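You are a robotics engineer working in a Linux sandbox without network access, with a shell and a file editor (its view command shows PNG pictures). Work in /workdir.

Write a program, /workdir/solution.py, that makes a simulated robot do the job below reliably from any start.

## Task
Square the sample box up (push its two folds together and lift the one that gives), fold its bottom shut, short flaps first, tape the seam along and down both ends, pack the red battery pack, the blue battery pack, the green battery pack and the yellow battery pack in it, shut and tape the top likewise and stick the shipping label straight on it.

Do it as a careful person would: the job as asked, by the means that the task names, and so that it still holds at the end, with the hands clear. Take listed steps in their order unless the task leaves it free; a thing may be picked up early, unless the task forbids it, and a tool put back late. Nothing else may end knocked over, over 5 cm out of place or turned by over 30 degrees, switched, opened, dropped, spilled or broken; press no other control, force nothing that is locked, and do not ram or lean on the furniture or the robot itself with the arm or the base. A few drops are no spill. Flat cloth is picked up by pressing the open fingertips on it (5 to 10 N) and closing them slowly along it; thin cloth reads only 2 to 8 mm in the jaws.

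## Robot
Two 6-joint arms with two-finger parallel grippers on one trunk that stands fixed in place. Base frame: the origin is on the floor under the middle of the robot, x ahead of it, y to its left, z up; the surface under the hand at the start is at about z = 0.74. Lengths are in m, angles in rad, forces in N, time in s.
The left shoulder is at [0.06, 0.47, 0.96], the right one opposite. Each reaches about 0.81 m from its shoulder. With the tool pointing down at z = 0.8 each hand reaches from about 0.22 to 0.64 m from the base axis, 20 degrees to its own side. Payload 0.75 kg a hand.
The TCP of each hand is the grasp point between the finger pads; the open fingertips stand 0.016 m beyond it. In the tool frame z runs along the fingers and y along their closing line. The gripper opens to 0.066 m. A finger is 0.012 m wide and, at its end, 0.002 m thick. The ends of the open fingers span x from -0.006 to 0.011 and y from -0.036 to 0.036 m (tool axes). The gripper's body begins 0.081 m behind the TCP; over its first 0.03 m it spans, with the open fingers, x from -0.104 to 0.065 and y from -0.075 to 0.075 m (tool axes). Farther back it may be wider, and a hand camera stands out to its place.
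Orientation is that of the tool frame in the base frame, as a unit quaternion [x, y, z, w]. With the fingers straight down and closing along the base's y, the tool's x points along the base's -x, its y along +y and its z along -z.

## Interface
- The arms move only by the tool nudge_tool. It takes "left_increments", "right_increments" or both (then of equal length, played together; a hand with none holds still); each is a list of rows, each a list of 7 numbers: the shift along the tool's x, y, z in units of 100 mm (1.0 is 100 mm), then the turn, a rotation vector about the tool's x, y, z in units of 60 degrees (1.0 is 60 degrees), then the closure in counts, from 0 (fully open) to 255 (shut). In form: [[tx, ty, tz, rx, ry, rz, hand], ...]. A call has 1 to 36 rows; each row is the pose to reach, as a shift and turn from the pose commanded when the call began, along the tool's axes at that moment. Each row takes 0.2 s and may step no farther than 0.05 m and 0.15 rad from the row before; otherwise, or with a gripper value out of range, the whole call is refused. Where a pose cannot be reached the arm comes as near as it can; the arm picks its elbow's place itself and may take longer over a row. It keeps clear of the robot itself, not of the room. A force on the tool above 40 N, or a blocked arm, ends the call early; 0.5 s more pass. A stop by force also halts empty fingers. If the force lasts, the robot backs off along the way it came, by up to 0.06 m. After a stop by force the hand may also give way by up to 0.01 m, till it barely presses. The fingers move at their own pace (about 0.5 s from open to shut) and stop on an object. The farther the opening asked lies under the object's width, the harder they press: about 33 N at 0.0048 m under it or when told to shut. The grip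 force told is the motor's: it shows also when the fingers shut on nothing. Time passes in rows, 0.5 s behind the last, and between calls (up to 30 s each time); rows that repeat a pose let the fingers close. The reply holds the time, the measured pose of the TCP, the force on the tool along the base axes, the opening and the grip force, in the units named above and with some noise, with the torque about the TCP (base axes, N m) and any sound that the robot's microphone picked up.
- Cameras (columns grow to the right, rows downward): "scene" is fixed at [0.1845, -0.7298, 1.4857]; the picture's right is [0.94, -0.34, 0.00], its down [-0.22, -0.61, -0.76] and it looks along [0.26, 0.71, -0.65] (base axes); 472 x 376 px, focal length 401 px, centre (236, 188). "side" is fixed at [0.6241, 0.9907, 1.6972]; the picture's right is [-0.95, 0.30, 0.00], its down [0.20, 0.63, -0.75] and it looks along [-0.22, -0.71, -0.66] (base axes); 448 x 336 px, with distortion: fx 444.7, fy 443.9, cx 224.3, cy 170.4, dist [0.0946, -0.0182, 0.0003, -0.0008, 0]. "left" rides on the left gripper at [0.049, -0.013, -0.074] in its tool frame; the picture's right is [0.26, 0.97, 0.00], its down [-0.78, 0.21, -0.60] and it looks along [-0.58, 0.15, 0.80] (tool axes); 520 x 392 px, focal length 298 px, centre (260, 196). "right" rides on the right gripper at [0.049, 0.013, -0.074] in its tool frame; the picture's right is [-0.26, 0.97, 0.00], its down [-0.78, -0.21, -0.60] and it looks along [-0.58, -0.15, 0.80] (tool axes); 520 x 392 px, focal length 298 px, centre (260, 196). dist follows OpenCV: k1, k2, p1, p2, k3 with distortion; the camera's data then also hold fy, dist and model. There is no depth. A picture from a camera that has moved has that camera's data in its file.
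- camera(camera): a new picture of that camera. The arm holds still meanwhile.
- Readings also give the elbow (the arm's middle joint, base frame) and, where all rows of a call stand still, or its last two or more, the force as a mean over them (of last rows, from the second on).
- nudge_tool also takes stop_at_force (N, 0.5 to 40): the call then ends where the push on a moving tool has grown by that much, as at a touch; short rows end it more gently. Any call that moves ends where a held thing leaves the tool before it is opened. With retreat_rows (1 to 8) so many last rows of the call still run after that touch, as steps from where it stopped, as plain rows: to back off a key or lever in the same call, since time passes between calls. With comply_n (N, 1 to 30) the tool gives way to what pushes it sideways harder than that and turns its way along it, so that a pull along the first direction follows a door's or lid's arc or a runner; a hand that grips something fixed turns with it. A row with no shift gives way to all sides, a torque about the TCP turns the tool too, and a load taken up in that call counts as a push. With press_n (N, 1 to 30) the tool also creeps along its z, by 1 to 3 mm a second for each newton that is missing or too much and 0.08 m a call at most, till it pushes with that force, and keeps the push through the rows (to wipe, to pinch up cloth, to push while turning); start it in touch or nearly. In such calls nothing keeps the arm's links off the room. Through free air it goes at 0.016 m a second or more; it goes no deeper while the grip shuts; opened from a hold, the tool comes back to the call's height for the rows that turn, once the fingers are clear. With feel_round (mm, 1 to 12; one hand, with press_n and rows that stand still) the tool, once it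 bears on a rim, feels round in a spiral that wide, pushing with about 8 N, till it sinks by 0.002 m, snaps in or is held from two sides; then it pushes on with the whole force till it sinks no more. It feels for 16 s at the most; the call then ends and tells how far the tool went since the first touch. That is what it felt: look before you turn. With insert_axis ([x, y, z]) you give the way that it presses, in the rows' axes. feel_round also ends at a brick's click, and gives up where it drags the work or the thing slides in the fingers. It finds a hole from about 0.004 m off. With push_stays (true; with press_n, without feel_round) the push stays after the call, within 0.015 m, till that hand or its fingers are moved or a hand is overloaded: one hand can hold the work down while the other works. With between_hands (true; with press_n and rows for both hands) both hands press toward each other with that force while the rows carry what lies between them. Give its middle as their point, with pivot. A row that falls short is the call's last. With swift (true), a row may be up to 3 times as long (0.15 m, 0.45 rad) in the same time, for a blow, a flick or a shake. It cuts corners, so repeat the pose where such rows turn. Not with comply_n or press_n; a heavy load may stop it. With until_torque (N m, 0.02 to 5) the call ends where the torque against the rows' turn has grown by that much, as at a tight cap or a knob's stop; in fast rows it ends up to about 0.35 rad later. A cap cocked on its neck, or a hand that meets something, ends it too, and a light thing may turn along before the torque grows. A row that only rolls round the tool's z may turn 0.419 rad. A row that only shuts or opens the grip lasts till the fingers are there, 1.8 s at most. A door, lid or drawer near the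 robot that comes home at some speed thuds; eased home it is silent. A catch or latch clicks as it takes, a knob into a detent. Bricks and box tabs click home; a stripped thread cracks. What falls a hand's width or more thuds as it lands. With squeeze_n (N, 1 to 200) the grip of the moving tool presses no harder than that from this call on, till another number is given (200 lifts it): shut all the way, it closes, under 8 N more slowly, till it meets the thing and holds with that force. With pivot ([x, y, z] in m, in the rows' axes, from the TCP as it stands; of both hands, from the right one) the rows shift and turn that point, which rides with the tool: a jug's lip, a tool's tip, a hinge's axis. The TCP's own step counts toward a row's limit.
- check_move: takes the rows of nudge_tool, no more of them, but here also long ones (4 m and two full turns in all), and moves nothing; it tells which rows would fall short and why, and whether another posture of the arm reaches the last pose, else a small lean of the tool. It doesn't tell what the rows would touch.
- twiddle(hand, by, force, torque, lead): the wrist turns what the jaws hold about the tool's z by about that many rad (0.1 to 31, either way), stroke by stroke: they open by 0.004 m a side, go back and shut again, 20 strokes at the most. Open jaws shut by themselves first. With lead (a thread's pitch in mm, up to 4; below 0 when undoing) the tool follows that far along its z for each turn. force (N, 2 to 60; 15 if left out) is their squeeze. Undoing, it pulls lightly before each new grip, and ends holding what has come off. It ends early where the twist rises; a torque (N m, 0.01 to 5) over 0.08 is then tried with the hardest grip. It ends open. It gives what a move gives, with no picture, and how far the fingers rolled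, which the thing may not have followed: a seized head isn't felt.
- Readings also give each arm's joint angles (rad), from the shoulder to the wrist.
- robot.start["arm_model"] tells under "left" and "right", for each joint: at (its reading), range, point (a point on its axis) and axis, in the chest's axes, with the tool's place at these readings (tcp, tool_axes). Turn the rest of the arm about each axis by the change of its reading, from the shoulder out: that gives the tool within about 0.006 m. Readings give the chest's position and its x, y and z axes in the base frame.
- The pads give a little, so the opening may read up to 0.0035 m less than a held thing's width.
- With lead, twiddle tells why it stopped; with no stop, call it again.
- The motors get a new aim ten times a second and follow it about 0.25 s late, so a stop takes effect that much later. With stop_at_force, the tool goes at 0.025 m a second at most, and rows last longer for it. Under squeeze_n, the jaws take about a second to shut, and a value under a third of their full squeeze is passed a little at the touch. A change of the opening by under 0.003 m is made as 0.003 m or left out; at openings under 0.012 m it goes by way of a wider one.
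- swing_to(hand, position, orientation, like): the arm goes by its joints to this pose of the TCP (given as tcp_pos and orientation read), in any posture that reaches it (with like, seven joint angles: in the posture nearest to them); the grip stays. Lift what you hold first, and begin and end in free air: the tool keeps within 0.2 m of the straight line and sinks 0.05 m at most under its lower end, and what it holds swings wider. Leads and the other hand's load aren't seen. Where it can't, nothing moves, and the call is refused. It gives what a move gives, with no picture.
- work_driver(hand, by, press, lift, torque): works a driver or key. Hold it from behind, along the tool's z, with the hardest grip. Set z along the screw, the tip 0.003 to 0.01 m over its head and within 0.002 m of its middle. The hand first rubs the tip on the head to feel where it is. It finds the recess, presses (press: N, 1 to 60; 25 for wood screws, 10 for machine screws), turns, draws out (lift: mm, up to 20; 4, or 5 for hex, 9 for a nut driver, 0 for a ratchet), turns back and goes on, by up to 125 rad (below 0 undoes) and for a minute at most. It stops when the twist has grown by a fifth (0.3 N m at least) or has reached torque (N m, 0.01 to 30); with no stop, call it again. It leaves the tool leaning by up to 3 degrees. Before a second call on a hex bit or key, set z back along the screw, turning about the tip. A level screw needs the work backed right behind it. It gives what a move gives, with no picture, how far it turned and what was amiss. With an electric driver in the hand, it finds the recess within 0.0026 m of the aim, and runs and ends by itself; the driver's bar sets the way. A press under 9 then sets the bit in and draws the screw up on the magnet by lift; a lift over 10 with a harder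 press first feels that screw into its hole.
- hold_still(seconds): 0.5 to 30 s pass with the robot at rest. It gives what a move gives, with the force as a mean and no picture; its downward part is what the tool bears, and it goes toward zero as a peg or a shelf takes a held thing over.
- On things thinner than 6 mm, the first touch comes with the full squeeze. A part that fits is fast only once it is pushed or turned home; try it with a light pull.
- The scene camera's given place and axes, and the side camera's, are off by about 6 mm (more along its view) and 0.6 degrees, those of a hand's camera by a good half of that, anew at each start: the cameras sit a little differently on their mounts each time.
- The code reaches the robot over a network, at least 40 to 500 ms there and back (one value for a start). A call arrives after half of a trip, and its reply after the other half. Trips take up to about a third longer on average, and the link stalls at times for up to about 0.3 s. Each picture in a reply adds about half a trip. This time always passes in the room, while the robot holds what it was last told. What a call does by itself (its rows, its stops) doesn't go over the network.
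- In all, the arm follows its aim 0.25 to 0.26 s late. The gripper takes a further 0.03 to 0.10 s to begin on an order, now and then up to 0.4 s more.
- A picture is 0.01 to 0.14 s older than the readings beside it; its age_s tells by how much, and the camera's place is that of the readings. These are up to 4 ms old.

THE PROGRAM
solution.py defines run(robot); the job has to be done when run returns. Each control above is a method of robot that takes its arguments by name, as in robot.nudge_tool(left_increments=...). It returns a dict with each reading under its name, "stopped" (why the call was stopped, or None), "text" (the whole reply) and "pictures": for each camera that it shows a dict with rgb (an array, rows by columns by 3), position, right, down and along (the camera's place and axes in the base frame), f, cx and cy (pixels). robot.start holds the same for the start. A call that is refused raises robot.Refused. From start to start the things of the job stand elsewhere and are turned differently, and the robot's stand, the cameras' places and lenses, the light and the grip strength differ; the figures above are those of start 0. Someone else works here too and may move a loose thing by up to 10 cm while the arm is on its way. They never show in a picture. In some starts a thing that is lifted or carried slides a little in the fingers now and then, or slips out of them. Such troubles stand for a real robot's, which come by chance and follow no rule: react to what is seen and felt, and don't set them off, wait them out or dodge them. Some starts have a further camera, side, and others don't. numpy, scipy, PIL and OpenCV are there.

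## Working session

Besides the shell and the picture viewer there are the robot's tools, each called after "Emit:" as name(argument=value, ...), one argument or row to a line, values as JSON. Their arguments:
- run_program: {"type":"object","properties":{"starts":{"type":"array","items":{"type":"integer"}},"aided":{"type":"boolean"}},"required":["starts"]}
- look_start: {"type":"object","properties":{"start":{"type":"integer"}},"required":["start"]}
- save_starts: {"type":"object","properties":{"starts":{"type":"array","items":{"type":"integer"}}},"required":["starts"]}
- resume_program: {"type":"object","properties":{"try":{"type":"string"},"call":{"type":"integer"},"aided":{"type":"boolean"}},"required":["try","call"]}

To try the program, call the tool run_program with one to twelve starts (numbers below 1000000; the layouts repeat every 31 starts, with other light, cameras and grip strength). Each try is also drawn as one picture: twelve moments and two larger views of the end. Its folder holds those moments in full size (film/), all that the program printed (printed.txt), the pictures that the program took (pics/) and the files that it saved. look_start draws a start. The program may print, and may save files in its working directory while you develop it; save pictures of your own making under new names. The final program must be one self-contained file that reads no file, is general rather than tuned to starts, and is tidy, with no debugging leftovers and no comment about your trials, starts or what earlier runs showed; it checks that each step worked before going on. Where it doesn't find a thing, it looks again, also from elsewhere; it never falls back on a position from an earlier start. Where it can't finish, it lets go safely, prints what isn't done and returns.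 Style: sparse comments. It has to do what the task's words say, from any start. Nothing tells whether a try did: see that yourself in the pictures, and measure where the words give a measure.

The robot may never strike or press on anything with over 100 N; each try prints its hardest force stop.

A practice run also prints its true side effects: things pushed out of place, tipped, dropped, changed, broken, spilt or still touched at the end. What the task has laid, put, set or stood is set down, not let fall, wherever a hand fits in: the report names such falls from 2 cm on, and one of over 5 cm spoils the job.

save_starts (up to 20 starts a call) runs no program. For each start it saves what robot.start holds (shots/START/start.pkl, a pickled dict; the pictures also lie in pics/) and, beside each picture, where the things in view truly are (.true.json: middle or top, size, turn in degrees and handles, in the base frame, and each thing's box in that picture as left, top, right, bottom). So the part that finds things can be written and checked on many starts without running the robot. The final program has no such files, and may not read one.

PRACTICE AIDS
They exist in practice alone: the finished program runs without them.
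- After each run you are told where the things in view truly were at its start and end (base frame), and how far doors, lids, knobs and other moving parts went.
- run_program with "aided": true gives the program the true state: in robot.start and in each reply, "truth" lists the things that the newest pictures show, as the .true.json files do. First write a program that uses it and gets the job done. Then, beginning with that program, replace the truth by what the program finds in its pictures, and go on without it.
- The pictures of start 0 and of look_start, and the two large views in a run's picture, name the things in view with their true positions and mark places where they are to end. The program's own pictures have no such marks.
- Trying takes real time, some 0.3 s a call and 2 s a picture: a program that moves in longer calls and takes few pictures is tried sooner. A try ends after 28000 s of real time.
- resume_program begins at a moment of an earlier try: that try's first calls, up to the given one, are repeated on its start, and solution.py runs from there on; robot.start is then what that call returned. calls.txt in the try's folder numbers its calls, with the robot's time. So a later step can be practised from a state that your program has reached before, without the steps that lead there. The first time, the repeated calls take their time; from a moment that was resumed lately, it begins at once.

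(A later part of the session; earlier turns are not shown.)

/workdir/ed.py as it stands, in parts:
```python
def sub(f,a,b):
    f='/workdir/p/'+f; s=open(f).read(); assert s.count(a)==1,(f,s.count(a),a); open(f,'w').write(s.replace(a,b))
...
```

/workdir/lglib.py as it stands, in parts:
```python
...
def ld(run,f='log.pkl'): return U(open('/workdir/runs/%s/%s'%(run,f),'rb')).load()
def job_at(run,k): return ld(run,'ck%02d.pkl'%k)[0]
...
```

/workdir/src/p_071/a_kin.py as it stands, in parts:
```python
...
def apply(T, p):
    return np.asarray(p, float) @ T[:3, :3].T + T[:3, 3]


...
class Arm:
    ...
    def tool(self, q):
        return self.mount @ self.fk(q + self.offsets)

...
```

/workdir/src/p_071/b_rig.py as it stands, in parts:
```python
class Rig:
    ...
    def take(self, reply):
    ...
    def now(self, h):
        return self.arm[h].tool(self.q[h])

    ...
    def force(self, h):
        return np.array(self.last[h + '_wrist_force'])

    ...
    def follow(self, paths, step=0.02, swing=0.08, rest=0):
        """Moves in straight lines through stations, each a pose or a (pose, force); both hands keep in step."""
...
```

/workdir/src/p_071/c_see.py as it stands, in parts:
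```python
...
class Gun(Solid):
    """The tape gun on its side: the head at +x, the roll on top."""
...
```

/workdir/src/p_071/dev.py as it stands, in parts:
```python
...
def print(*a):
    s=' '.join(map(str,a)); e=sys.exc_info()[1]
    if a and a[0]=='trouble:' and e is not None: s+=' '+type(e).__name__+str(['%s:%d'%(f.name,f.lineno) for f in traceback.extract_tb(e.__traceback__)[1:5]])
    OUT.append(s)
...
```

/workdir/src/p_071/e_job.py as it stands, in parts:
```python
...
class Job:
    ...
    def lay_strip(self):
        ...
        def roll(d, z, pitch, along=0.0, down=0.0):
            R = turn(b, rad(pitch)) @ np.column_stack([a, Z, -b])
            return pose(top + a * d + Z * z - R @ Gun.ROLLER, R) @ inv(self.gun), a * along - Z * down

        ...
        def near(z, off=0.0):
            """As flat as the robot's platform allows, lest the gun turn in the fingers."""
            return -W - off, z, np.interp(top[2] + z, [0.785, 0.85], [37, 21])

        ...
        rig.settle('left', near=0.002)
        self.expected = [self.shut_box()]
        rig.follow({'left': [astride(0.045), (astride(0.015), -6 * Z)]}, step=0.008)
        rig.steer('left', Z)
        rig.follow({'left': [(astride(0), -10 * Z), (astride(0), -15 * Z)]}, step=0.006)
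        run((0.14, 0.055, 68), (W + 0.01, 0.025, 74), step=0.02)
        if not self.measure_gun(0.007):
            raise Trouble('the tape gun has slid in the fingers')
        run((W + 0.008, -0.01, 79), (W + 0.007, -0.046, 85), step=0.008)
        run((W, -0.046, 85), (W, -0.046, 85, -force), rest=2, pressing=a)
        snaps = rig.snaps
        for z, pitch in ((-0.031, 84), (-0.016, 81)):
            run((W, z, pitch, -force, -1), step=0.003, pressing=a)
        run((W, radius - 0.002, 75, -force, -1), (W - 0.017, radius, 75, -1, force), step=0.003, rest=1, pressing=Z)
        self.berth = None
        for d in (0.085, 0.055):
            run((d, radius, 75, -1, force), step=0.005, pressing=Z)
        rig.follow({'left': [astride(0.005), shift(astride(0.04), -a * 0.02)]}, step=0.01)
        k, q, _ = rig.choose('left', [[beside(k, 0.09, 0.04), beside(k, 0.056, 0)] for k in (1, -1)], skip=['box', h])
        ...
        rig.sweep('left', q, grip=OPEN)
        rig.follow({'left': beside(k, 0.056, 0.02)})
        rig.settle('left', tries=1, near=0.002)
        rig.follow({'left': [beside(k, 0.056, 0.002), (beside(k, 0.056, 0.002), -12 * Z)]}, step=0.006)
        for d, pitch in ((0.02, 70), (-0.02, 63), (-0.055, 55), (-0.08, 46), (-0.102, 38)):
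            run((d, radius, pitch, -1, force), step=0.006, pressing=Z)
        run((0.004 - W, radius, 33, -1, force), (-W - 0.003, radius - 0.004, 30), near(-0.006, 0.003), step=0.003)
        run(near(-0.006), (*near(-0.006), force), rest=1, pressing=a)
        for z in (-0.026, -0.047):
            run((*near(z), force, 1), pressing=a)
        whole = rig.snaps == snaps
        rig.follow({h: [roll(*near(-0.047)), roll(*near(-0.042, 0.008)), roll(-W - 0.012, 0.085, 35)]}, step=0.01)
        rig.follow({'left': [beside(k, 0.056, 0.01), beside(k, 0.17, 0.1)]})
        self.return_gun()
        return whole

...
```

View /workdir/v/a.png

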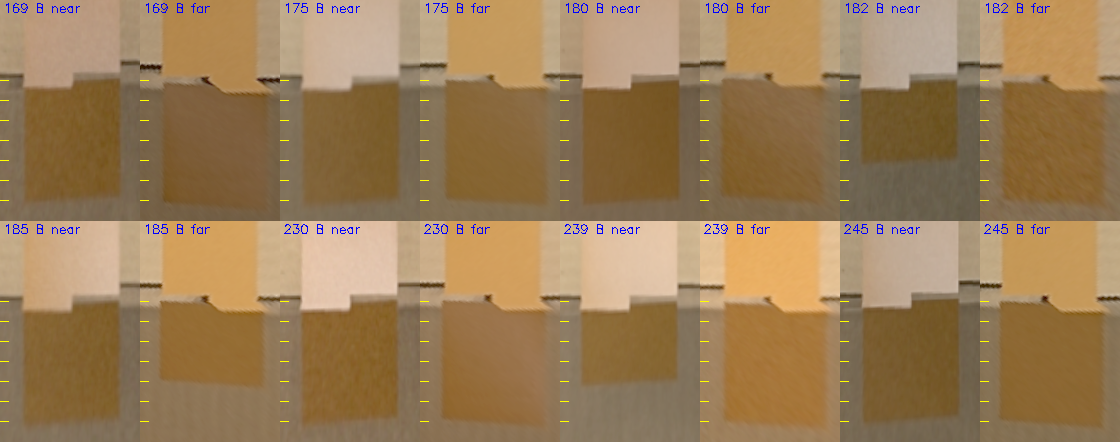

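```bash
cd /workdir; cat > t84.py <<'E'
exec(open('lglib.py').read())
pat,lo,hi=sys.argv[1],int(sys.argv[2]),int(sys.argv[3])
for d in sorted(glob.glob('runs/%s_start*'%pat)):
    run=d[5:]; L,F=ld(run); rig=job_at(run,9).rig; rows=[]
    for e in L:
        w=e['where'][1] if len(e['where'])>1 else ''
        if e['call']=='nudge_tool' and w.startswith('lay_strip:') and lo<=int(w[10:])<=hi and 'right_increments' in e['args']:
            rig.take(e['reply']); H=[f for f in F if f['name']=='held' and f['n']<e['n']][-1]['H2']; pt=apply(H,Gun.ROLLER)
            m=(apply(rig.now('right'),pt)-apply(rig.arm['right'].tool(e['goal']['right']),pt))*1000; f=rig.force('right')
            rows.append('%s %3.0f,%3.0f F%2.0f,%2.0f w%.1f'%(w[-2:],m[0],m[2],f[0],f[2],rig.width['right']*1000)); g=e['reply']['right_grasp_force']
    print(run[-3:],'g%.0f'%g,' | '.join(rows))
E
python3 t84.py 071 2200 2204; python3 t84.py 071 2217 2220
```

```text
169 g33 00  -7, -1 F 9,-4 w22.3 | 03  -9,  5 F10,-4 w22.3 | 03 -11, -5 F11,-2 w22.6 | 04 -11,  0 F 3, 3 w21.7
175 g24 00 -11, -1 F10,-2 w22.4 | 03 -15,  0 F 7,-5 w22.7 | 03 -14, -2 F10,-2 w22.7 | 04 -12, -1 F 3, 2 w21.9
180 g33 00  -5, -2 F 8,-4 w21.8 | 03  -9,  2 F 8,-5 w22.2 | 03 -11, -3 F11,-3 w22.2 | 04 -13, -0 F 4, 2 w21.8
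182 g26 00 -11, -3 F10,-3 w22.6 | 03 -14, -2 F 6,-7 w22.7 | 03 -14, -2 F 9,-4 w22.9 | 04 -12, -0 F 5, 2 w21.9
185 g20 00 -16, -3 F 8,-4 w23.0 | 03 -18,  1 F 4,-7 w23.0 | 03 -18, -2 F 8,-3 w23.0 | 04 -14,  2 F 3, 3 w21.8
230 g33 00  -7, -3 F 8,-4 w22.2 | 03  -9,  4 F 8,-4 w22.4 | 03  -9, -5 F11,-3 w22.4 | 04  -9,  0 F 3, 3 w21.8
239 g20 00 -16,  1 F 4,-7 w23.2 | 03 -17,  6 F 6,-4 w23.2 | 03 -17, -1 F 8,-3 w23.4 | 04 -10, -0 F 4, 2 w21.8
245 g23 00 -12, -2 F 8,-4 w22.9 | 03 -16, -1 F 4,-6 w23.2 | 03 -17, -2 F 7,-4 w23.2 | 04 -13,  0 F 2, 2 w22.0
169 g33 17   1,  1 F-3,-4 w21.7 | 17   1, -2 F-0,-4 w21.7 | 17   1, -3 F-2,-4 w21.7 | 18   5, -0 F-8,-4 w22.3 | 20   6,  4 F-6,-3 w22.6 | 20   6,  1 F-7,-1 w22.6
175 g24 17   2, -0 F-3,-2 w21.9 | 17   2, -1 F-1,-5 w21.9 | 17   2, -4 F-2,-6 w21.9 | 18   9,  0 F-5,-6 w23.2 | 20  10,  5 F-5,-3 w23.2 | 20  10, -0 F-5,-2 w23.2
180 g33 17   3,  5 F 1,-2 w21.8 | 17   1,  2 F 1,-3 w21.8 | 17  -1, -0 F 0,-4 w21.8 | 18   2, -0 F-7,-5 w21.8 | 20   4,  2 F-6,-2 w22.2 | 20   4,  1 F-6,-2 w22.2
182 g26 17   4,  9 F 1,-2 w21.9 | 17   1,  2 F-1,-3 w21.9 | 18   5,  4 F-5,-3 w22.6 | 20   6,  2 F-4,-2 w22.6 | 20   6, -1 F-5,-3 w22.6
185 g20 17   4, 12 F-1,-1 w21.8 | 17  -0,  3 F-0,-4 w21.8 | 17   0, -2 F-0,-4 w21.8 | 18   9, -3 F-5,-5 w23.4 | 20   9,  2 F-6,-3 w23.7 | 20  10,  0 F-5,-2 w23.7
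230 g33 17   2, -2 F-1,-3 w21.8 | 17   2, -2 F-1,-4 w21.8 | 17   1, -4 F-1,-5 w21.8 | 18   3,  1 F-6,-5 w22.0 | 20   5,  6 F-7,-2 w22.2 | 20   5,  1 F-7,-3 w22.2
239 g20 17   3,  1 F-2,-2 w22.0 | 17   2, -2 F-1,-6 w22.0 | 17   0, -4 F-1,-6 w22.0 | 18   9,  1 F-5,-6 w23.0 | 20  10,  5 F-4,-3 w23.2 | 20  10,  0 F-3,-2 w23.2
245 g23 17   2,  5 F-2,-1 w22.0 | 17   1, -0 F-1,-2 w22.0 | 17   1, -2 F-1,-4 w22.0 | 18   9, -1 F-5,-5 w23.0 | 20  10,  4 F-5,-3 w23.2 | 20  10,  1 F-5,-3 w23.2
```

```bash
cd /workdir; cat > e.py <<'E'
from ed import *
sub('e_job.py',"[0.785, 0.85], [37, 21])","[0.785, 0.85], [40, 21])")
sub('e_job.py',"""        for z in (-0.026, -0.047):
            run((*near(z), force, 1), pressing=a)
        whole = rig.snaps == snaps
        rig.follow({h: [roll(*near(-0.047)), roll(*near(-0.042, 0.008)), roll(-W - 0.012, 0.085, 35)]}, step=0.01)
""","""        for z in (-0.026, max(-0.053, 0.787 - top[2])):
            run((*near(z), force, 1), pressing=a)
        whole = rig.snaps == snaps
        rig.follow({h: [roll(*near(z)), roll(*near(z + 0.005, 0.008)), roll(-W - 0.012, 0.085, 35)]}, step=0.01)
""")
sub('e_job.py',"""        run((W + 0.008, -0.01, 79), (W + 0.007, -0.046, 85), step=0.008)
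        run((W, -0.046, 85), (W, -0.046, 85, -force), rest=2, pressing=a)
""","""        run((W + 0.008, -0.01, 79), (W + 0.007, -0.048, 85), step=0.008)
        run((W, -0.048, 85), (W, -0.048, 85, -force), rest=2, pressing=a)
""")
E
python3 e.py; timeout 200 python3 dry.py 3 2>&1 | cut -c1-250 | head; ./mkf.sh; cp -r p src/p_072
```

```text
#### layout 3
  packs [('r', 0.28, 0.3, 90, 2), ('b', 0.28, 0.3, -90, 1), ('g', 0.34, 0.22, -90, 1), ('y', 0.56, -0.2, -90, 1)]
  23 s cpu, 1057 s robot, box [ 0.365 -0.015  0.035]
```

Emit:
run_program(
  starts=[310,311,312,313,314,315,316,317,318,319,320,321],
)

```text
start 310: the program ran to its end; ended at 2941 s after 1247 calls; force stops 0; side effects: none; picture: runs/072_start310/film.png
truly, at the start (base frame, m): battery pack middle [0.334, 0.134, 0.75], turned 167.0 degrees; sample box inside top [0.368, -0.11, 0.818], turned -71.0 degrees; battery pack middle [0.301, 0.311, 0.75], turned -67.0 degrees; battery pack middle [0.473, 0.112, 0.75], turned 18.0 degrees; battery pack middle [0.46, 0.237, 0.75], turned 10.0 degrees; shipping label middle [0.607, 0.198, 0.815], turned -85.0 degrees; sample box left bottom flap middle [0.319, -0.09, 0.748], turned to 0.0 degrees (shut 90.0, open 0.0); sample box left wall middle [0.395, -0.064, 0.748], turned to 2.0 degrees (shut 90.0, open 0.0); sample box front bottom flap middle [0.327, -0.124, 0.742], turned to 0.0 degrees (shut 90.0, open 0.0); sample box left top flap middle [0.47, -0.038, 0.748], turned to 0.0 degrees (shut 90.0, open 0.0); clipboard middle [0.5, 0.375, 0.746], turned -88.0 degrees; sample box front top flap middle [0.485, -0.07, 0.742], turned to 0.0 degrees (shut 90.0, open 0.0); sample box back bottom flap middle [0.375, -0.266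, 0.751], turned to 0.0 degrees (shut 90.0, open 0.0); sample box back wall middle [0.455, -0.239, 0.751], turned to 178.0 degrees (shut 90.0, open 0.0); sample box back top flap middle [0.534, -0.212, 0.751], turned to 0.0 degrees (shut 90.0, open 0.0); label feeder middle [0.633, 0.2, 0.777], turned -85.0 degrees
truly, at the end (base frame, m): sample box middle [0.382, -0.089, 0.787], turned -175.0 degrees; battery pack middle [0.371, -0.012, 0.753], turned -84.0 degrees; sample box inside top [0.375, -0.013, 0.748], turned -175.0 degrees; battery pack middle [0.372, -0.014, 0.793], turned 94.0 degrees; battery pack middle [0.372, -0.015, 0.813], turned 95.0 degrees; shipping label middle [0.607, 0.198, 0.815], turned -85.0 degrees; red tape gun middle [0.441, -0.353, 0.802], turned -161.0 degrees; sample box front top flap middle [0.38, -0.062, 0.859], turned to 46.7 degrees (shut 90.0, open 0.0); clipboard middle [0.5, 0.375, 0.746], turned -88.0 degrees; sample box back top flap middle [0.365, 0.035, 0.859], turned to 48.0 degrees (shut 90.0, open 0.0); spare tape roll middle [0.36, -0.635, 0.764], turned 90.0 degrees
truly, parts that move: sample box left bottom flap turns from 90 (shut) to 0 (open) degrees: 0 at the start, 0 to 153.3 on the way, 89.7 at the end; sample box left wall turns from 90 (shut) to 0 (open) degrees: 2 at the start, 2 to 135 on the way, 87.6 at the end; sample box front bottom flap turns from 90 (shut) to 0 (open) degrees: 0 at the start, 0 to 90.3 on the way, 90 at the end; sample box left top flap turns from 90 (shut) to 0 (open) degrees: 0 at the start, 0 to 146.8 on the way, 88.6 at the end; sample box front top flap turns from 90 (shut) to 0 (open) degrees: 0 at the start, -85.6 to 90.3 on the way, 46.7 at the end; sample box back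 bottom flap turns from 90 (shut) to 0 (open) degrees: 0 at the start, 0 to 90.4 on the way, 90 at the end; sample box back wall turns from 90 (shut) to 0 (open) degrees: 178 at the start, 45 to 178 on the way, 92.4 at the end; sample box back top flap turns from 90 (shut) to 0 (open) degrees: 0 at the start, -87 to 90.3 on the way, 48 at the end
trouble: stopped in row 34 (right hand): the held thing left the tool; the commanded pose is now the measured one
trouble: the gun is not to be seen
trouble: the gun is not to be seen
trouble: the gun is not to be seen
trouble: the gun is not to be seen
trouble: the gun is not to be seen
not done: tape the top; put the tape gun back; stick the label on

start 311: the program ran to its end; ended at 2823 s after 1409 calls; force stops 0; side effects: none; picture: runs/072_start311/film.png
truly, at the start (base frame, m): sample box middle [0.313, -0.187, 0.742], turned -83.0 degrees; battery pack middle [0.352, 0.01, 0.75], turned 156.0 degrees; sample box inside top [0.274, -0.192, 0.818], turned -83.0 degrees; battery pack middle [0.304, 0.142, 0.75], turned 105.0 degrees; battery pack middle [0.484, 0.069, 0.75], turned -78.0 degrees; battery pack middle [0.626, -0.135, 0.75], turned -81.0 degrees; shipping label middle [0.609, 0.09, 0.815], turned -85.0 degrees; sample box back top flap middle [0.414, -0.327, 0.751], turned to 0.0 degrees (shut 90.0, open 0.0); sample box back wall middle [0.33, -0.336, 0.751], turned to 178.0 degrees (shut 90.0, open 0.0); sample box right top flap middle [0.414, -0.362, 0.744], turned to -0.0 degrees (shut 90.0, open 0.0); sample box front top flap middle [0.396, -0.178, 0.742], turned to 0.0 degrees (shut 90.0, open 0.0); sample box right wall middle [0.334, -0.371, 0.744], turned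 to 2.0 degrees (shut 90.0, open 0.0); sample box left top flap middle [0.389, -0.143, 0.748], turned to 0.0 degrees (shut 90.0, open 0.0); sample box left wall middle [0.309, -0.153, 0.748], turned to 2.0 degrees (shut 90.0, open 0.0); sample box back bottom flap middle [0.247, -0.346, 0.751], turned to 0.0 degrees (shut 90.0, open 0.0); sample box right bottom flap middle [0.255, -0.38, 0.744], turned to -0.0 degrees (shut 90.0, open 0.0)
truly, at the end (base frame, m): sample box middle [0.381, -0.112, 0.787], turned 179.0 degrees; battery pack middle [0.378, -0.03, 0.753], turned 90.0 degrees; sample box inside top [0.383, -0.035, 0.748], turned 179.0 degrees; battery pack middle [0.379, -0.039, 0.773], turned 89.0 degrees; battery pack middle [0.379, -0.034, 0.793], turned 88.0 degrees; battery pack middle [0.383, -0.048, 0.813], turned 89.0 degrees; shipping label middle [0.498, 0.092, 0.74], turned -89.0 degrees; red tape gun middle [0.439, -0.509, 0.769], turned 0.0 degrees; sample box front top flap middle [0.382, -0.074, 0.833], turned to 90.2 degrees (shut 90.0, open 0.0); clipboard middle [0.5, 0.275, 0.746], turned -88.0 degrees; sample box right top flap middle [0.307, -0.032, 0.828], turned to 91.6 degrees (shut 90.0, open 0.0)
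truly, parts that move: sample box back top flap turns from 90 (shut) to 0 (open) degrees: 0 at the start, -84.1 to 90.4 on the way, 90.3 at the end; sample box back wall turns from 90 (shut) to 0 (open) degrees: 178 at the start, 45 to 178 on the way, 92.3 at the end; sample box right top flap turns from 90 (shut) to 0 (open) degrees: -0 at the start, -0 to 152.2 on the way, 91.6 at the end; sample box front top flap turns from 90 (shut) to 0 (open) degrees: 0 at the start, -82.7 to 90.3 on the way, 90.2 at the end; sample box right wall turns from 90 (shut) to 0 (open) degrees: 2 at the start, 2 to 135 on the way, 87.7 at the end; sample box left top flap turns from 90 (shut) to 0 (open) degrees: 0 at the start, 0 to 145.2 on the way, 90.4 at the end; sample box left wall turns from 90 (shut) to 0 (open) degrees: 2 at the start, 2 to 135 on the way, 87.7 at the end; sample box back bottom flap turns from 90 (shut) to 0 (open) degrees: 0 at the start, 0 to 90.3 on the way, 90 at the end
trouble: stopped in row 7 (left hand): the held thing left the tool; the commanded pose is now the measured one
trouble: the label is not on the box
trouble: stopped in row 8 (left hand): the held thing left the tool; the commanded pose is now the measured one
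trouble: the label is not to be seen
trouble: the label is not to be seen
trouble: the label is not to be seen
not done: stick the label on

start 312: the program ran to its end; ended at 1932 s after 916 calls; force stops 0; side effects: none; picture: runs/072_start312/film.png
truly, at the start (base frame, m): sample box middle [0.442, -0.087, 0.742], turned -77.0 degrees; battery pack middle [0.373, 0.113, 0.75], turned 2.0 degrees; sample box inside top [0.404, -0.096, 0.818], turned -77.0 degrees; battery pack middle [0.353, 0.271, 0.75], turned -150.0 degrees; battery pack middle [0.508, 0.081, 0.75], turned -1.0 degrees; battery pack middle [0.518, 0.185, 0.75], turned -10.0 degrees; shipping label middle [0.659, 0.116, 0.815], turned -81.0 degrees; sample box left bottom flap middle [0.357, -0.071, 0.748], turned to 0.0 degrees (shut 90.0, open 0.0); sample box front bottom flap middle [0.361, -0.106, 0.742], turned to 0.0 degrees (shut 90.0, open 0.0); sample box left wall middle [0.435, -0.053, 0.748], turned to 2.0 degrees (shut 90.0, open 0.0); sample box back bottom flap middle [0.394, -0.252, 0.751], turned to 0.0 degrees (shut 90.0, open 0.0); sample box left top flap middle [0.513, -0.035, 0.748], turned to 0.0 degrees (shut 90.0, open 0.0); sample box front top flap middle [0.524, -0.068, 0.742], turned to 0.0 degrees (shut 90.0, open 0.0); sample box back wall middle [0.476, -0.233, 0.751], turned to 178.0 degrees (shut 90.0, open 0.0); sample box back top flap middle [0.558, -0.215, 0.751], turned to 0.0 degrees (shut 90.0, open 0.0); clipboard middle [0.55, 0.325, 0.746], turned -88.0 degrees
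truly, at the end (base frame, m): sample box middle [0.368, -0.101, 0.787], turned 180.0 degrees; battery pack middle [0.363, -0.021, 0.753], turned 91.0 degrees; sample box inside top [0.368, -0.024, 0.748], turned 180.0 degrees; battery pack middle [0.367, -0.028, 0.773], turned -90.0 degrees; battery pack middle [0.366, -0.024, 0.793], turned 90.0 degrees; battery pack middle [0.364, -0.026, 0.813], turned 90.0 degrees; shipping label middle [0.386, 0.01, 0.835], turned -90.0 degrees; red tape gun middle [0.529, -0.42, 0.769], turned 18.0 degrees; sample box front top flap middle [0.368, -0.063, 0.833], turned to 90.2 degrees (shut 90.0, open 0.0); clipboard middle [0.55, 0.325, 0.746], turned -88.0 degrees
truly, parts that move: sample box left bottom flap turns from 90 (shut) to 0 (open) degrees: 0 at the start, 0 to 153.5 on the way, 89.7 at the end; sample box front bottom flap turns from 90 (shut) to 0 (open) degrees: 0 at the start, -1.6 to 90.3 on the way, 90 at the end; sample box left wall turns from 90 (shut) to 0 (open) degrees: 2 at the start, 2 to 135 on the way, 87.5 at the end; sample box back bottom flap turns from 90 (shut) to 0 (open) degrees: 0 at the start, 0 to 90.4 on the way, 90 at the end; sample box left top flap turns from 90 (shut) to 0 (open) degrees: 0 at the start, 0 to 153.9 on the way, 92.7 at the end; sample box front top flap turns from 90 (shut) to 0 (open) degrees: 0 at the start, -85.7 to 90.4 on the way, 90.2 at the end; sample box back wall turns from 90 (shut) to 0 (open) degrees: 178 at the start, 45 to 178 on the way, 92.5 at the end; sample box back top flap turns from 90 (shut) to 0 (open) degrees: 0 at the start, -85.1 to 90.4 on the way, 90.3 at the end
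trouble: stopped in row 3 (left hand): the held thing left the tool; the commanded pose is now the measured one
done

start 313: the program ran to its end; ended at 456 s after 203 calls; force stops 6, the hardest at 49 N; side effects: none; picture: runs/072_start313/film.png
truly, at the start (base frame, m): sample box middle [0.366, -0.163, 0.742], turned -94.0 degrees; battery pack middle [0.392, 0.041, 0.75], turned 8.0 degrees; sample box inside top [0.327, -0.16, 0.818], turned -94.0 degrees; battery pack middle [0.345, 0.118, 0.75], turned 179.0 degrees; battery pack middle [0.517, 0.099, 0.75], turned -83.0 degrees; battery pack middle [0.59, -0.07, 0.75], turned 100.0 degrees; shipping label middle [0.614, 0.097, 0.815], turned -81.0 degrees; clipboard middle [0.5, 0.275, 0.746], turned -88.0 degrees; sample box left bottom flap middle [0.289, -0.122, 0.748], turned to 0.0 degrees (shut 90.0, open 0.0); sample box front bottom flap middle [0.283, -0.157, 0.742], turned to 0.0 degrees (shut 90.0, open 0.0); sample box left wall middle [0.369, -0.128, 0.748], turned to 2.0 degrees (shut 90.0, open 0.0); label feeder middle [0.64, 0.101, 0.777], turned -81.0 degrees; sample box left top flap middle [0.449, -0.135, 0.748], turned to 0.0 degrees (shut 90.0, open 0.0); sample box back bottom flap middle [0.271, -0.306, 0.751], turned to 0.0 degrees (shut 90.0, open 0.0); sample box front top flap middle [0.45, -0.17, 0.742], turned to 0.0 degrees (shut 90.0, open 0.0); sample box back wall middle [0.355, -0.313, 0.751], turned to 178.0 degrees (shut 90.0, open 0.0)
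truly, at the end (base frame, m): sample box middle [0.366, -0.163, 0.742], turned -94.0 degrees; battery pack middle [0.392, 0.041, 0.75], turned 8.0 degrees; sample box inside top [0.327, -0.16, 0.818], turned -94.0 degrees; battery pack middle [0.345, 0.118, 0.75], turned 179.0 degrees; battery pack middle [0.517, 0.099, 0.75], turned -83.0 degrees; battery pack middle [0.59, -0.07, 0.75], turned 100.0 degrees; shipping label middle [0.614, 0.097, 0.815], turned -81.0 degrees; sample box back wall middle [0.355, -0.313, 0.751], turned to 178.0 degrees (shut 90.0, open 0.0); sample box right wall middle [0.352, -0.348, 0.744], turned to 2.0 degrees (shut 90.0, open 0.0); sample box back bottom flap middle [0.271, -0.306, 0.751], turned to 0.0 degrees (shut 90.0, open 0.0); sample box right bottom flap middle [0.272, -0.341, 0.744], turned to -0.0 degrees (shut 90.0, open 0.0); sample box right top flap middle [0.432, -0.354, 0.744], turned to -0.0 degrees (shut 90.0, open 0.0); sample box back top flap middle [0.438, -0.319, 0.751], turned to 0.0 degrees (shut 90.0, open 0.0); red tape gun middle [0.451, -0.532, 0.769], turned 8.0 degrees; sample box front bottom flap middle [0.283, -0.157, 0.742], turned to 0.0 degrees (shut 90.0, open 0.0); clipboard middle [0.5, 0.275, 0.746], turned -88.0 degrees
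truly, parts that move: sample box left bottom flap turns from 90 (shut) to 0 (open) degrees: 0 at the start, 0 to 0 on the way, 0 at the end; sample box front bottom flap turns from 90 (shut) to 0 (open) degrees: 0 at the start, 0 to 0 on the way, 0 at the end; sample box left wall turns from 90 (shut) to 0 (open) degrees: 2 at the start, 2 to 2 on the way, 2 at the end; sample box left top flap turns from 90 (shut) to 0 (open) degrees: 0 at the start, 0 to 0 on the way, 0 at the end; sample box back bottom flap turns from 90 (shut) to 0 (open) degrees: 0 at the start, 0 to 0 on the way, 0 at the end; sample box front top flap turns from 90 (shut) to 0 (open) degrees: 0 at the start, 0 to 0 on the way, 0 at the end; sample box back wall turns from 90 (shut) to 0 (open) degrees: 178 at the start, 178 to 178 on the way, 178 at the end; sample box right bottom flap turns from 90 (shut) to 0 (open) degrees: -0 at the start, -0 to -0 on the way, -0 at the end
trouble: stopped in row 4 (left hand): the force on the tool passed its limit at 49 N (the readings are from after the stop); the commanded pose is now the measured one
trouble: stopped in row 4 (left hand): the force on the tool passed its limit at 48 N (the readings are from after the stop); the commanded pose is now the measured one
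trouble: stopped in row 4 (left hand): the force on the tool passed its limit at 45 N (the readings are from after the stop); the commanded pose is now the measured one
trouble: stopped in row 4 (left hand): the force on the tool passed its limit at 45 N (the readings are from after the stop); the commanded pose is now the measured one
trouble: stopped in row 4 (left hand): the force on the tool passed its limit at 46 N (the readings are from after the stop); the commanded pose is now the measured one
trouble: stopped in row 4 (left hand): the force on the tool passed its limit at 47 N (the readings are from after the stop); the commanded pose is now the measured one
not done: clear the place for the box; bring the box to its place; fetch the far packs; square the box up; stand the box bottom up; fold the short bottom flaps; turn the box for taping; fold the long bottom flaps; tape the bottom; put the tape gun back; turn the box over; place the box for packing; spread the top flaps; pack the red battery pack; pack the blue battery pack; pack the green battery pack; pack the yellow battery pack; fold the short top flaps; fold the long top flaps; tape the top; put the tape gun back; stick the label on

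start 314: the program ran to its end; ended at 1915 s after 907 calls; force stops 0; side effects: none; picture: runs/072_start314/film.png
truly, at the start (base frame, m): sample box middle [0.355, -0.174, 0.742], turned -64.0 degrees; battery pack middle [0.302, 0.03, 0.75], turned 76.0 degrees; sample box inside top [0.32, -0.191, 0.818], turned -64.0 degrees; battery pack middle [0.311, 0.222, 0.75], turned 86.0 degrees; battery pack middle [0.433, 0.02, 0.75], turned -46.0 degrees; battery pack middle [0.504, 0.126, 0.75], turned -6.0 degrees; shipping label middle [0.613, 0.048, 0.815], turned -90.0 degrees; sample box left wall middle [0.34, -0.142, 0.748], turned to 2.0 degrees (shut 90.0, open 0.0); sample box left bottom flap middle [0.268, -0.177, 0.748], turned to 0.0 degrees (shut 90.0, open 0.0); sample box front bottom flap middle [0.28, -0.211, 0.742], turned to 0.0 degrees (shut 90.0, open 0.0); sample box left top flap middle [0.412, -0.107, 0.748], turned to 0.0 degrees (shut 90.0, open 0.0); sample box front top flap middle [0.431, -0.137, 0.742], turned to 0.0 degrees (shut 90.0, open 0.0); sample box back wall middle [0.421, -0.308, 0.751], turned to 178.0 degrees (shut 90.0, open 0.0); sample box back bottom flap middle [0.346, -0.345, 0.751], turned to 0.0 degrees (shut 90.0, open 0.0); clipboard middle [0.5, 0.275, 0.746], turned -88.0 degrees; sample box back top flap middle [0.497, -0.272, 0.751], turned to 0.0 degrees (shut 90.0, open 0.0)
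truly, at the end (base frame, m): sample box middle [0.368, -0.102, 0.787], turned 179.0 degrees; battery pack middle [0.365, -0.024, 0.753], turned 89.0 degrees; sample box inside top [0.369, -0.025, 0.748], turned 179.0 degrees; battery pack middle [0.367, -0.028, 0.793], turned 89.0 degrees; battery pack middle [0.365, -0.025, 0.813], turned 89.0 degrees; shipping label middle [0.395, 0.004, 0.835], turned -91.0 degrees; sample box front top flap middle [0.368, -0.064, 0.833], turned to 90.3 degrees (shut 90.0, open 0.0); clipboard middle [0.5, 0.275, 0.746], turned -88.0 degrees
truly, parts that move: sample box left wall turns from 90 (shut) to 0 (open) degrees: 2 at the start, 2 to 135 on the way, 87.5 at the end; sample box left bottom flap turns from 90 (shut) to 0 (open) degrees: 0 at the start, 0 to 153.3 on the way, 89.7 at the end; sample box front bottom flap turns from 90 (shut) to 0 (open) degrees: 0 at the start, -0.5 to 90.3 on the way, 90 at the end; sample box left top flap turns from 90 (shut) to 0 (open) degrees: 0 at the start, 0 to 153.3 on the way, 92.2 at the end; sample box front top flap turns from 90 (shut) to 0 (open) degrees: 0 at the start, -84.9 to 90.4 on the way, 90.3 at the end; sample box back wall turns from 90 (shut) to 0 (open) degrees: 178 at the start, 45 to 178 on the way, 92.5 at the end; sample box back bottom flap turns from 90 (shut) to 0 (open) degrees: 0 at the start, 0 to 90.4 on the way, 90 at the end; sample box back top flap turns from 90 (shut) to 0 (open) degrees: 0 at the start, -81.1 to 90.4 on the way, 90.3 at the end
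trouble: stopped in row 5 (left hand): the held thing left the tool; the commanded pose is now the measured one
trouble: stopped in row 1 (left hand): the held thing left the tool; the commanded pose is now the measured one
trouble: stopped in row 4 (left hand): the held thing left the tool; the commanded pose is now the measured one
done

start 315: the program ran to its end; ended at 2362 s after 1037 calls; force stops 0; side effects: none; picture: runs/072_start315/film.png
truly, at the start (base frame, m): battery pack middle [0.354, 0.109, 0.75], turned -11.0 degrees; sample box inside top [0.453, -0.077, 0.818], turned -98.0 degrees; battery pack middle [0.34, 0.229, 0.75], turned 91.0 degrees; battery pack middle [0.474, 0.121, 0.75], turned 104.0 degrees; battery pack middle [0.5, 0.24, 0.75], turned -4.0 degrees; shipping label middle [0.6, 0.119, 0.815], turned -89.0 degrees; clipboard middle [0.5, 0.375, 0.746], turned -88.0 degrees; sample box left bottom flap middle [0.418, -0.037, 0.748], turned to 0.0 degrees (shut 90.0, open 0.0); sample box front bottom flap middle [0.409, -0.071, 0.742], turned to 0.0 degrees (shut 90.0, open 0.0); label feeder middle [0.626, 0.119, 0.777], turned -89.0 degrees; sample box back bottom flap middle [0.388, -0.22, 0.751], turned to 0.0 degrees (shut 90.0, open 0.0); sample box left wall middle [0.497, -0.048, 0.748], turned to 2.0 degrees (shut 90.0, open 0.0); sample box back wall middle [0.471, -0.231, 0.751], turned to 178.0 degrees (shut 90.0, open 0.0); sample box left top flap middle [0.576, -0.059, 0.748], turned to 0.0 degrees (shut 90.0, open 0.0); sample box front top flap middle [0.575, -0.094, 0.742], turned to 0.0 degrees (shut 90.0, open 0.0); papers tray middle [0.82, 0.27, 0.76], turned -90.0 degrees
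truly, at the end (base frame, m): sample box middle [0.425, 0.007, 0.787], turned -151.0 degrees; battery pack middle [0.385, 0.072, 0.753], turned 119.0 degrees; sample box inside top [0.388, 0.074, 0.748], turned -151.0 degrees; battery pack middle [0.388, 0.071, 0.773], turned 119.0 degrees; battery pack middle [0.386, 0.07, 0.793], turned 118.0 degrees; battery pack middle [0.385, 0.073, 0.813], turned 119.0 degrees; shipping label middle [0.6, 0.119, 0.815], turned -89.0 degrees; sample box back top flap middle [0.36, 0.111, 0.856], turned to 53.3 degrees (shut 90.0, open 0.0); red tape gun middle [0.436, -0.201, 0.789], turned 146.0 degrees; sample box back wall middle [0.345, 0.138, 0.787], turned to 92.6 degrees (shut 90.0, open 0.0); sample box left top flap middle [0.45, 0.107, 0.829], turned to 89.6 degrees (shut 90.0, open 0.0); clipboard middle [0.5, 0.375, 0.746], turned -88.0 degrees; spare tape roll middle [0.36, -0.635, 0.764], turned 90.0 degrees; sample box front top flap middle [0.411, 0.034, 0.856], turned to 53.3 degrees (shut 90.0, open 0.0); sample box right top flap middle [0.32, 0.038, 0.829], turned to 90.0 degrees (shut 90.0, open 0.0); sample box left wall middle [0.483, 0.127, 0.787], turned to 87.4 degrees (shut 90.0, open 0.0)
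truly, parts that move: sample box left bottom flap turns from 90 (shut) to 0 (open) degrees: 0 at the start, 0 to 153.3 on the way, 89.7 at the end; sample box front bottom flap turns from 90 (shut) to 0 (open) degrees: 0 at the start, -0.1 to 90.3 on the way, 90 at the end; sample box back bottom flap turns from 90 (shut) to 0 (open) degrees: 0 at the start, 0 to 90.3 on the way, 90 at the end; sample box left wall turns from 90 (shut) to 0 (open) degrees: 2 at the start, 2 to 135 on the way, 87.4 at the end; sample box back wall turns from 90 (shut) to 0 (open) degrees: 178 at the start, 45 to 178 on the way, 92.6 at the end; sample box left top flap turns from 90 (shut) to 0 (open) degrees: 0 at the start, 0 to 148.4 on the way, 89.6 at the end; sample box front top flap turns from 90 (shut) to 0 (open) degrees: 0 at the start, -85.4 to 90.3 on the way, 53.3 at the end; sample box back top flap turns from 90 (shut) to 0 (open) degrees: 0 at the start, -82.4 to 90.3 on the way, 53.3 at the end
trouble: the right hand cannot reach [0.48 0.14 1.05]
trouble: the right hand cannot reach [0.48 0.13 1.04]
trouble: the right hand cannot reach [0.47 0.14 1.05]
trouble: the right hand cannot reach [0.48 0.14 1.05]
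trouble: the right hand cannot reach [0.48 0.14 1.05]
trouble: the right hand cannot reach [0.48 0.14 1.05]
not done: tape the top; put the tape gun back; stick the label on

start 316: the program ran to its end; ended at 1864 s after 937 calls; force stops 0; side effects: none; picture: runs/072_start316/film.png
truly, at the start (base frame, m): sample box middle [0.4, -0.166, 0.742], turned -93.0 degrees; battery pack middle [0.352, -0.003, 0.75], turned -9.0 degrees; sample box inside top [0.36, -0.164, 0.818], turned -93.0 degrees; battery pack middle [0.31, 0.143, 0.75], turned 118.0 degrees; battery pack middle [0.593, -0.112, 0.75], turned 71.0 degrees; battery pack middle [0.455, 0.087, 0.75], turned -164.0 degrees; shipping label middle [0.606, 0.028, 0.815], turned -83.0 degrees; sample box left wall middle [0.401, -0.131, 0.748], turned to 2.0 degrees (shut 90.0, open 0.0); sample box left bottom flap middle [0.322, -0.127, 0.748], turned to 0.0 degrees (shut 90.0, open 0.0); sample box front bottom flap middle [0.316, -0.162, 0.742], turned to 0.0 degrees (shut 90.0, open 0.0); sample box left top flap middle [0.481, -0.135, 0.748], turned to 0.0 degrees (shut 90.0, open 0.0); sample box back wall middle [0.393, -0.316, 0.751], turned to 178.0 degrees (shut 90.0, open 0.0); sample box front top flap middle [0.484, -0.17, 0.742], turned to 0.0 degrees (shut 90.0, open 0.0); sample box back bottom flap middle [0.309, -0.312, 0.751], turned to 0.0 degrees (shut 90.0, open 0.0); sample box back top flap middle [0.477, -0.32, 0.751], turned to 0.0 degrees (shut 90.0, open 0.0); sample box right wall middle [0.391, -0.351, 0.744], turned to 2.0 degrees (shut 90.0, open 0.0)
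truly, at the end (base frame, m): sample box middle [0.384, -0.092, 0.787], turned -174.0 degrees; battery pack middle [0.375, -0.016, 0.753], turned -84.0 degrees; sample box inside top [0.376, -0.016, 0.748], turned -174.0 degrees; battery pack middle [0.374, -0.015, 0.773], turned -85.0 degrees; battery pack middle [0.377, -0.015, 0.793], turned -84.0 degrees; battery pack middle [0.372, -0.014, 0.813], turned -84.0 degrees; shipping label middle [0.399, 0.013, 0.835], turned -84.0 degrees; sample box front top flap middle [0.38, -0.054, 0.833], turned to 90.2 degrees (shut 90.0, open 0.0); red tape gun middle [0.443, -0.614, 0.769], turned 5.0 degrees
truly, parts that move: sample box left wall turns from 90 (shut) to 0 (open) degrees: 2 at the start, 2 to 135 on the way, 87.9 at the end; sample box left bottom flap turns from 90 (shut) to 0 (open) degrees: 0 at the start, 0 to 153.8 on the way, 89.7 at the end; sample box front bottom flap turns from 90 (shut) to 0 (open) degrees: 0 at the start, 0 to 90.3 on the way, 90 at the end; sample box left top flap turns from 90 (shut) to 0 (open) degrees: 0 at the start, 0 to 146.2 on the way, 90 at the end; sample box back wall turns from 90 (shut) to 0 (open) degrees: 178 at the start, 45 to 178 on the way, 92.1 at the end; sample box front top flap turns from 90 (shut) to 0 (open) degrees: 0 at the start, -84.6 to 90.3 on the way, 90.2 at the end; sample box back bottom flap turns from 90 (shut) to 0 (open) degrees: 0 at the start, 0 to 90.3 on the way, 90 at the end; sample box back top flap turns from 90 (shut) to 0 (open) degrees: 0 at the start, -86.3 to 90.3 on the way, 90.3 at the end
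done

start 317: the program ran to its end; ended at 2171 s after 1011 calls; force stops 0; side effects: none; picture: runs/072_start317/film.png
truly, at the start (base frame, m): sample box middle [0.33, -0.153, 0.742], turned -81.0 degrees; battery pack middle [0.333, 0.025, 0.75], turned 17.0 degrees; sample box inside top [0.291, -0.159, 0.818], turned -81.0 degrees; battery pack middle [0.332, 0.121, 0.75], turned 7.0 degrees; battery pack middle [0.469, 0.024, 0.75], turned 8.0 degrees; battery pack middle [0.462, 0.12, 0.75], turned -9.0 degrees; shipping label middle [0.611, 0.032, 0.815], turned -70.0 degrees; sample box back wall middle [0.353, -0.301, 0.751], turned to 178.0 degrees (shut 90.0, open 0.0); sample box back top flap middle [0.436, -0.289, 0.751], turned to 0.0 degrees (shut 90.0, open 0.0); sample box left wall middle [0.324, -0.119, 0.748], turned to 2.0 degrees (shut 90.0, open 0.0); sample box front top flap middle [0.413, -0.14, 0.742], turned to 0.0 degrees (shut 90.0, open 0.0); sample box left top flap middle [0.403, -0.106, 0.748], turned to 0.0 degrees (shut 90.0, open 0.0); sample box right wall middle [0.359, -0.336, 0.744], turned to 2.0 degrees (shut 90.0, open 0.0); sample box back bottom flap middle [0.27, -0.314, 0.751], turned to 0.0 degrees (shut 90.0, open 0.0); sample box front bottom flap middle [0.247, -0.166, 0.742], turned to 0.0 degrees (shut 90.0, open 0.0); sample box left bottom flap middle [0.245, -0.131, 0.748], turned to 0.0 degrees (shut 90.0, open 0.0)
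truly, at the end (base frame, m): sample box middle [0.371, -0.092, 0.787], turned -178.0 degrees; battery pack middle [0.363, -0.017, 0.753], turned 92.0 degrees; sample box inside top [0.368, -0.016, 0.748], turned -178.0 degrees; battery pack middle [0.364, -0.016, 0.773], turned 92.0 degrees; battery pack middle [0.365, -0.017, 0.793], turned 92.0 degrees; shipping label middle [0.392, -0.017, 0.835], turned -89.0 degrees; red tape gun middle [0.479, -0.51, 0.769], turned 20.0 degrees; sample box front top flap middle [0.369, -0.054, 0.833], turned to 90.3 degrees (shut 90.0, open 0.0); clipboard middle [0.5, 0.275, 0.746], turned -88.0 degrees
truly, parts that move: sample box back wall turns from 90 (shut) to 0 (open) degrees: 178 at the start, 45 to 178 on the way, 92.6 at the end; sample box back top flap turns from 90 (shut) to 0 (open) degrees: 0 at the start, -87.6 to 90.3 on the way, 90.3 at the end; sample box left wall turns from 90 (shut) to 0 (open) degrees: 2 at the start, 2 to 135 on the way, 87.4 at the end; sample box front top flap turns from 90 (shut) to 0 (open) degrees: 0 at the start, -84.6 to 90.3 on the way, 90.3 at the end; sample box left top flap turns from 90 (shut) to 0 (open) degrees: 0 at the start, 0 to 150.7 on the way, 90.8 at the end; sample box right wall turns from 90 (shut) to 0 (open) degrees: 2 at the start, 2 to 135 on the way, 87.4 at the end; sample box back bottom flap turns from 90 (shut) to 0 (open) degrees: 0 at the start, 0 to 90.4 on the way, 90 at the end; sample box front bottom flap turns from 90 (shut) to 0 (open) degrees: 0 at the start, -1.8 to 90.4 on the way, 90 at the end
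trouble: stopped in row 14 (right hand): the held thing left the tool; the commanded pose is now the measured one
done

start 318: the program ran to its end; ended at 2882 s after 1312 calls; force stops 0; side effects: none; picture: runs/072_start318/film.png
truly, at the start (base frame, m): sample box middle [0.405, -0.115, 0.742], turned -90.0 degrees; battery pack middle [0.359, 0.061, 0.75], turned -55.0 degrees; sample box inside top [0.365, -0.115, 0.818], turned -90.0 degrees; battery pack middle [0.302, 0.235, 0.75], turned 106.0 degrees; battery pack middle [0.575, -0.011, 0.75], turned 95.0 degrees; battery pack middle [0.441, 0.173, 0.75], turned 178.0 degrees; shipping label middle [0.61, 0.12, 0.815], turned -90.0 degrees; sample box left bottom flap middle [0.325, -0.08, 0.748], turned to 0.0 degrees (shut 90.0, open 0.0); sample box left wall middle [0.405, -0.08, 0.748], turned to 2.0 degrees (shut 90.0, open 0.0); sample box front bottom flap middle [0.321, -0.115, 0.742], turned to 0.0 degrees (shut 90.0, open 0.0); sample box left top flap middle [0.485, -0.08, 0.748], turned to 0.0 degrees (shut 90.0, open 0.0); sample box front top flap middle [0.489, -0.115, 0.742], turned to 0.0 degrees (shut 90.0, open 0.0); sample box back bottom flap middle [0.321, -0.265, 0.751], turned to 0.0 degrees (shut 90.0, open 0.0); sample box back wall middle [0.405, -0.265, 0.751], turned to 178.0 degrees (shut 90.0, open 0.0); clipboard middle [0.5, 0.325, 0.746], turned -88.0 degrees; sample box right bottom flap middle [0.325, -0.3, 0.744], turned to -0.0 degrees (shut 90.0, open 0.0)
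truly, at the end (base frame, m): sample box middle [0.368, -0.098, 0.787], turned -180.0 degrees; battery pack middle [0.362, -0.018, 0.753], turned 91.0 degrees; battery pack middle [0.362, -0.024, 0.773], turned -90.0 degrees; battery pack middle [0.365, -0.022, 0.793], turned 90.0 degrees; battery pack middle [0.364, -0.02, 0.813], turned -90.0 degrees; shipping label middle [0.525, 0.315, 0.744], turned 14.0 degrees; red tape gun middle [0.46, -0.508, 0.769], turned 11.0 degrees; clipboard middle [0.5, 0.325, 0.746], turned -88.0 degrees; sample box front top flap middle [0.368, -0.06, 0.833], turned to 90.3 degrees (shut 90.0, open 0.0)
truly, parts that move: sample box left bottom flap turns from 90 (shut) to 0 (open) degrees: 0 at the start, 0 to 153.5 on the way, 89.7 at the end; sample box left wall turns from 90 (shut) to 0 (open) degrees: 2 at the start, 2 to 135 on the way, 87.6 at the end; sample box front bottom flap turns from 90 (shut) to 0 (open) degrees: 0 at the start, -1 to 90.3 on the way, 90 at the end; sample box left top flap turns from 90 (shut) to 0 (open) degrees: 0 at the start, 0 to 153.2 on the way, 90.8 at the end; sample box front top flap turns from 90 (shut) to 0 (open) degrees: 0 at the start, -83 to 90.4 on the way, 90.3 at the end; sample box back bottom flap turns from 90 (shut) to 0 (open) degrees: 0 at the start, 0 to 90.3 on the way, 90 at the end; sample box back wall turns from 90 (shut) to 0 (open) degrees: 178 at the start, 45 to 178 on the way, 92.4 at the end; sample box right bottom flap turns from 90 (shut) to 0 (open) degrees: -0 at the start, -0 to 151.1 on the way, 89.7 at the end
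trouble: stopped in row 6 (left hand): the held thing left the tool; the commanded pose is now the measured one
trouble: the label is not on the box
trouble: the label is not on the box
trouble: stopped in row 3 (left hand): the held thing left the tool; the commanded pose is now the measured one
trouble: the label is not to be seen
trouble: the right hand cannot get to its work
not done: stick the label on

start 319: the program ran to its end; ended at 1762 s after 856 calls; force stops 0; side effects: none; picture: runs/072_start319/film.png
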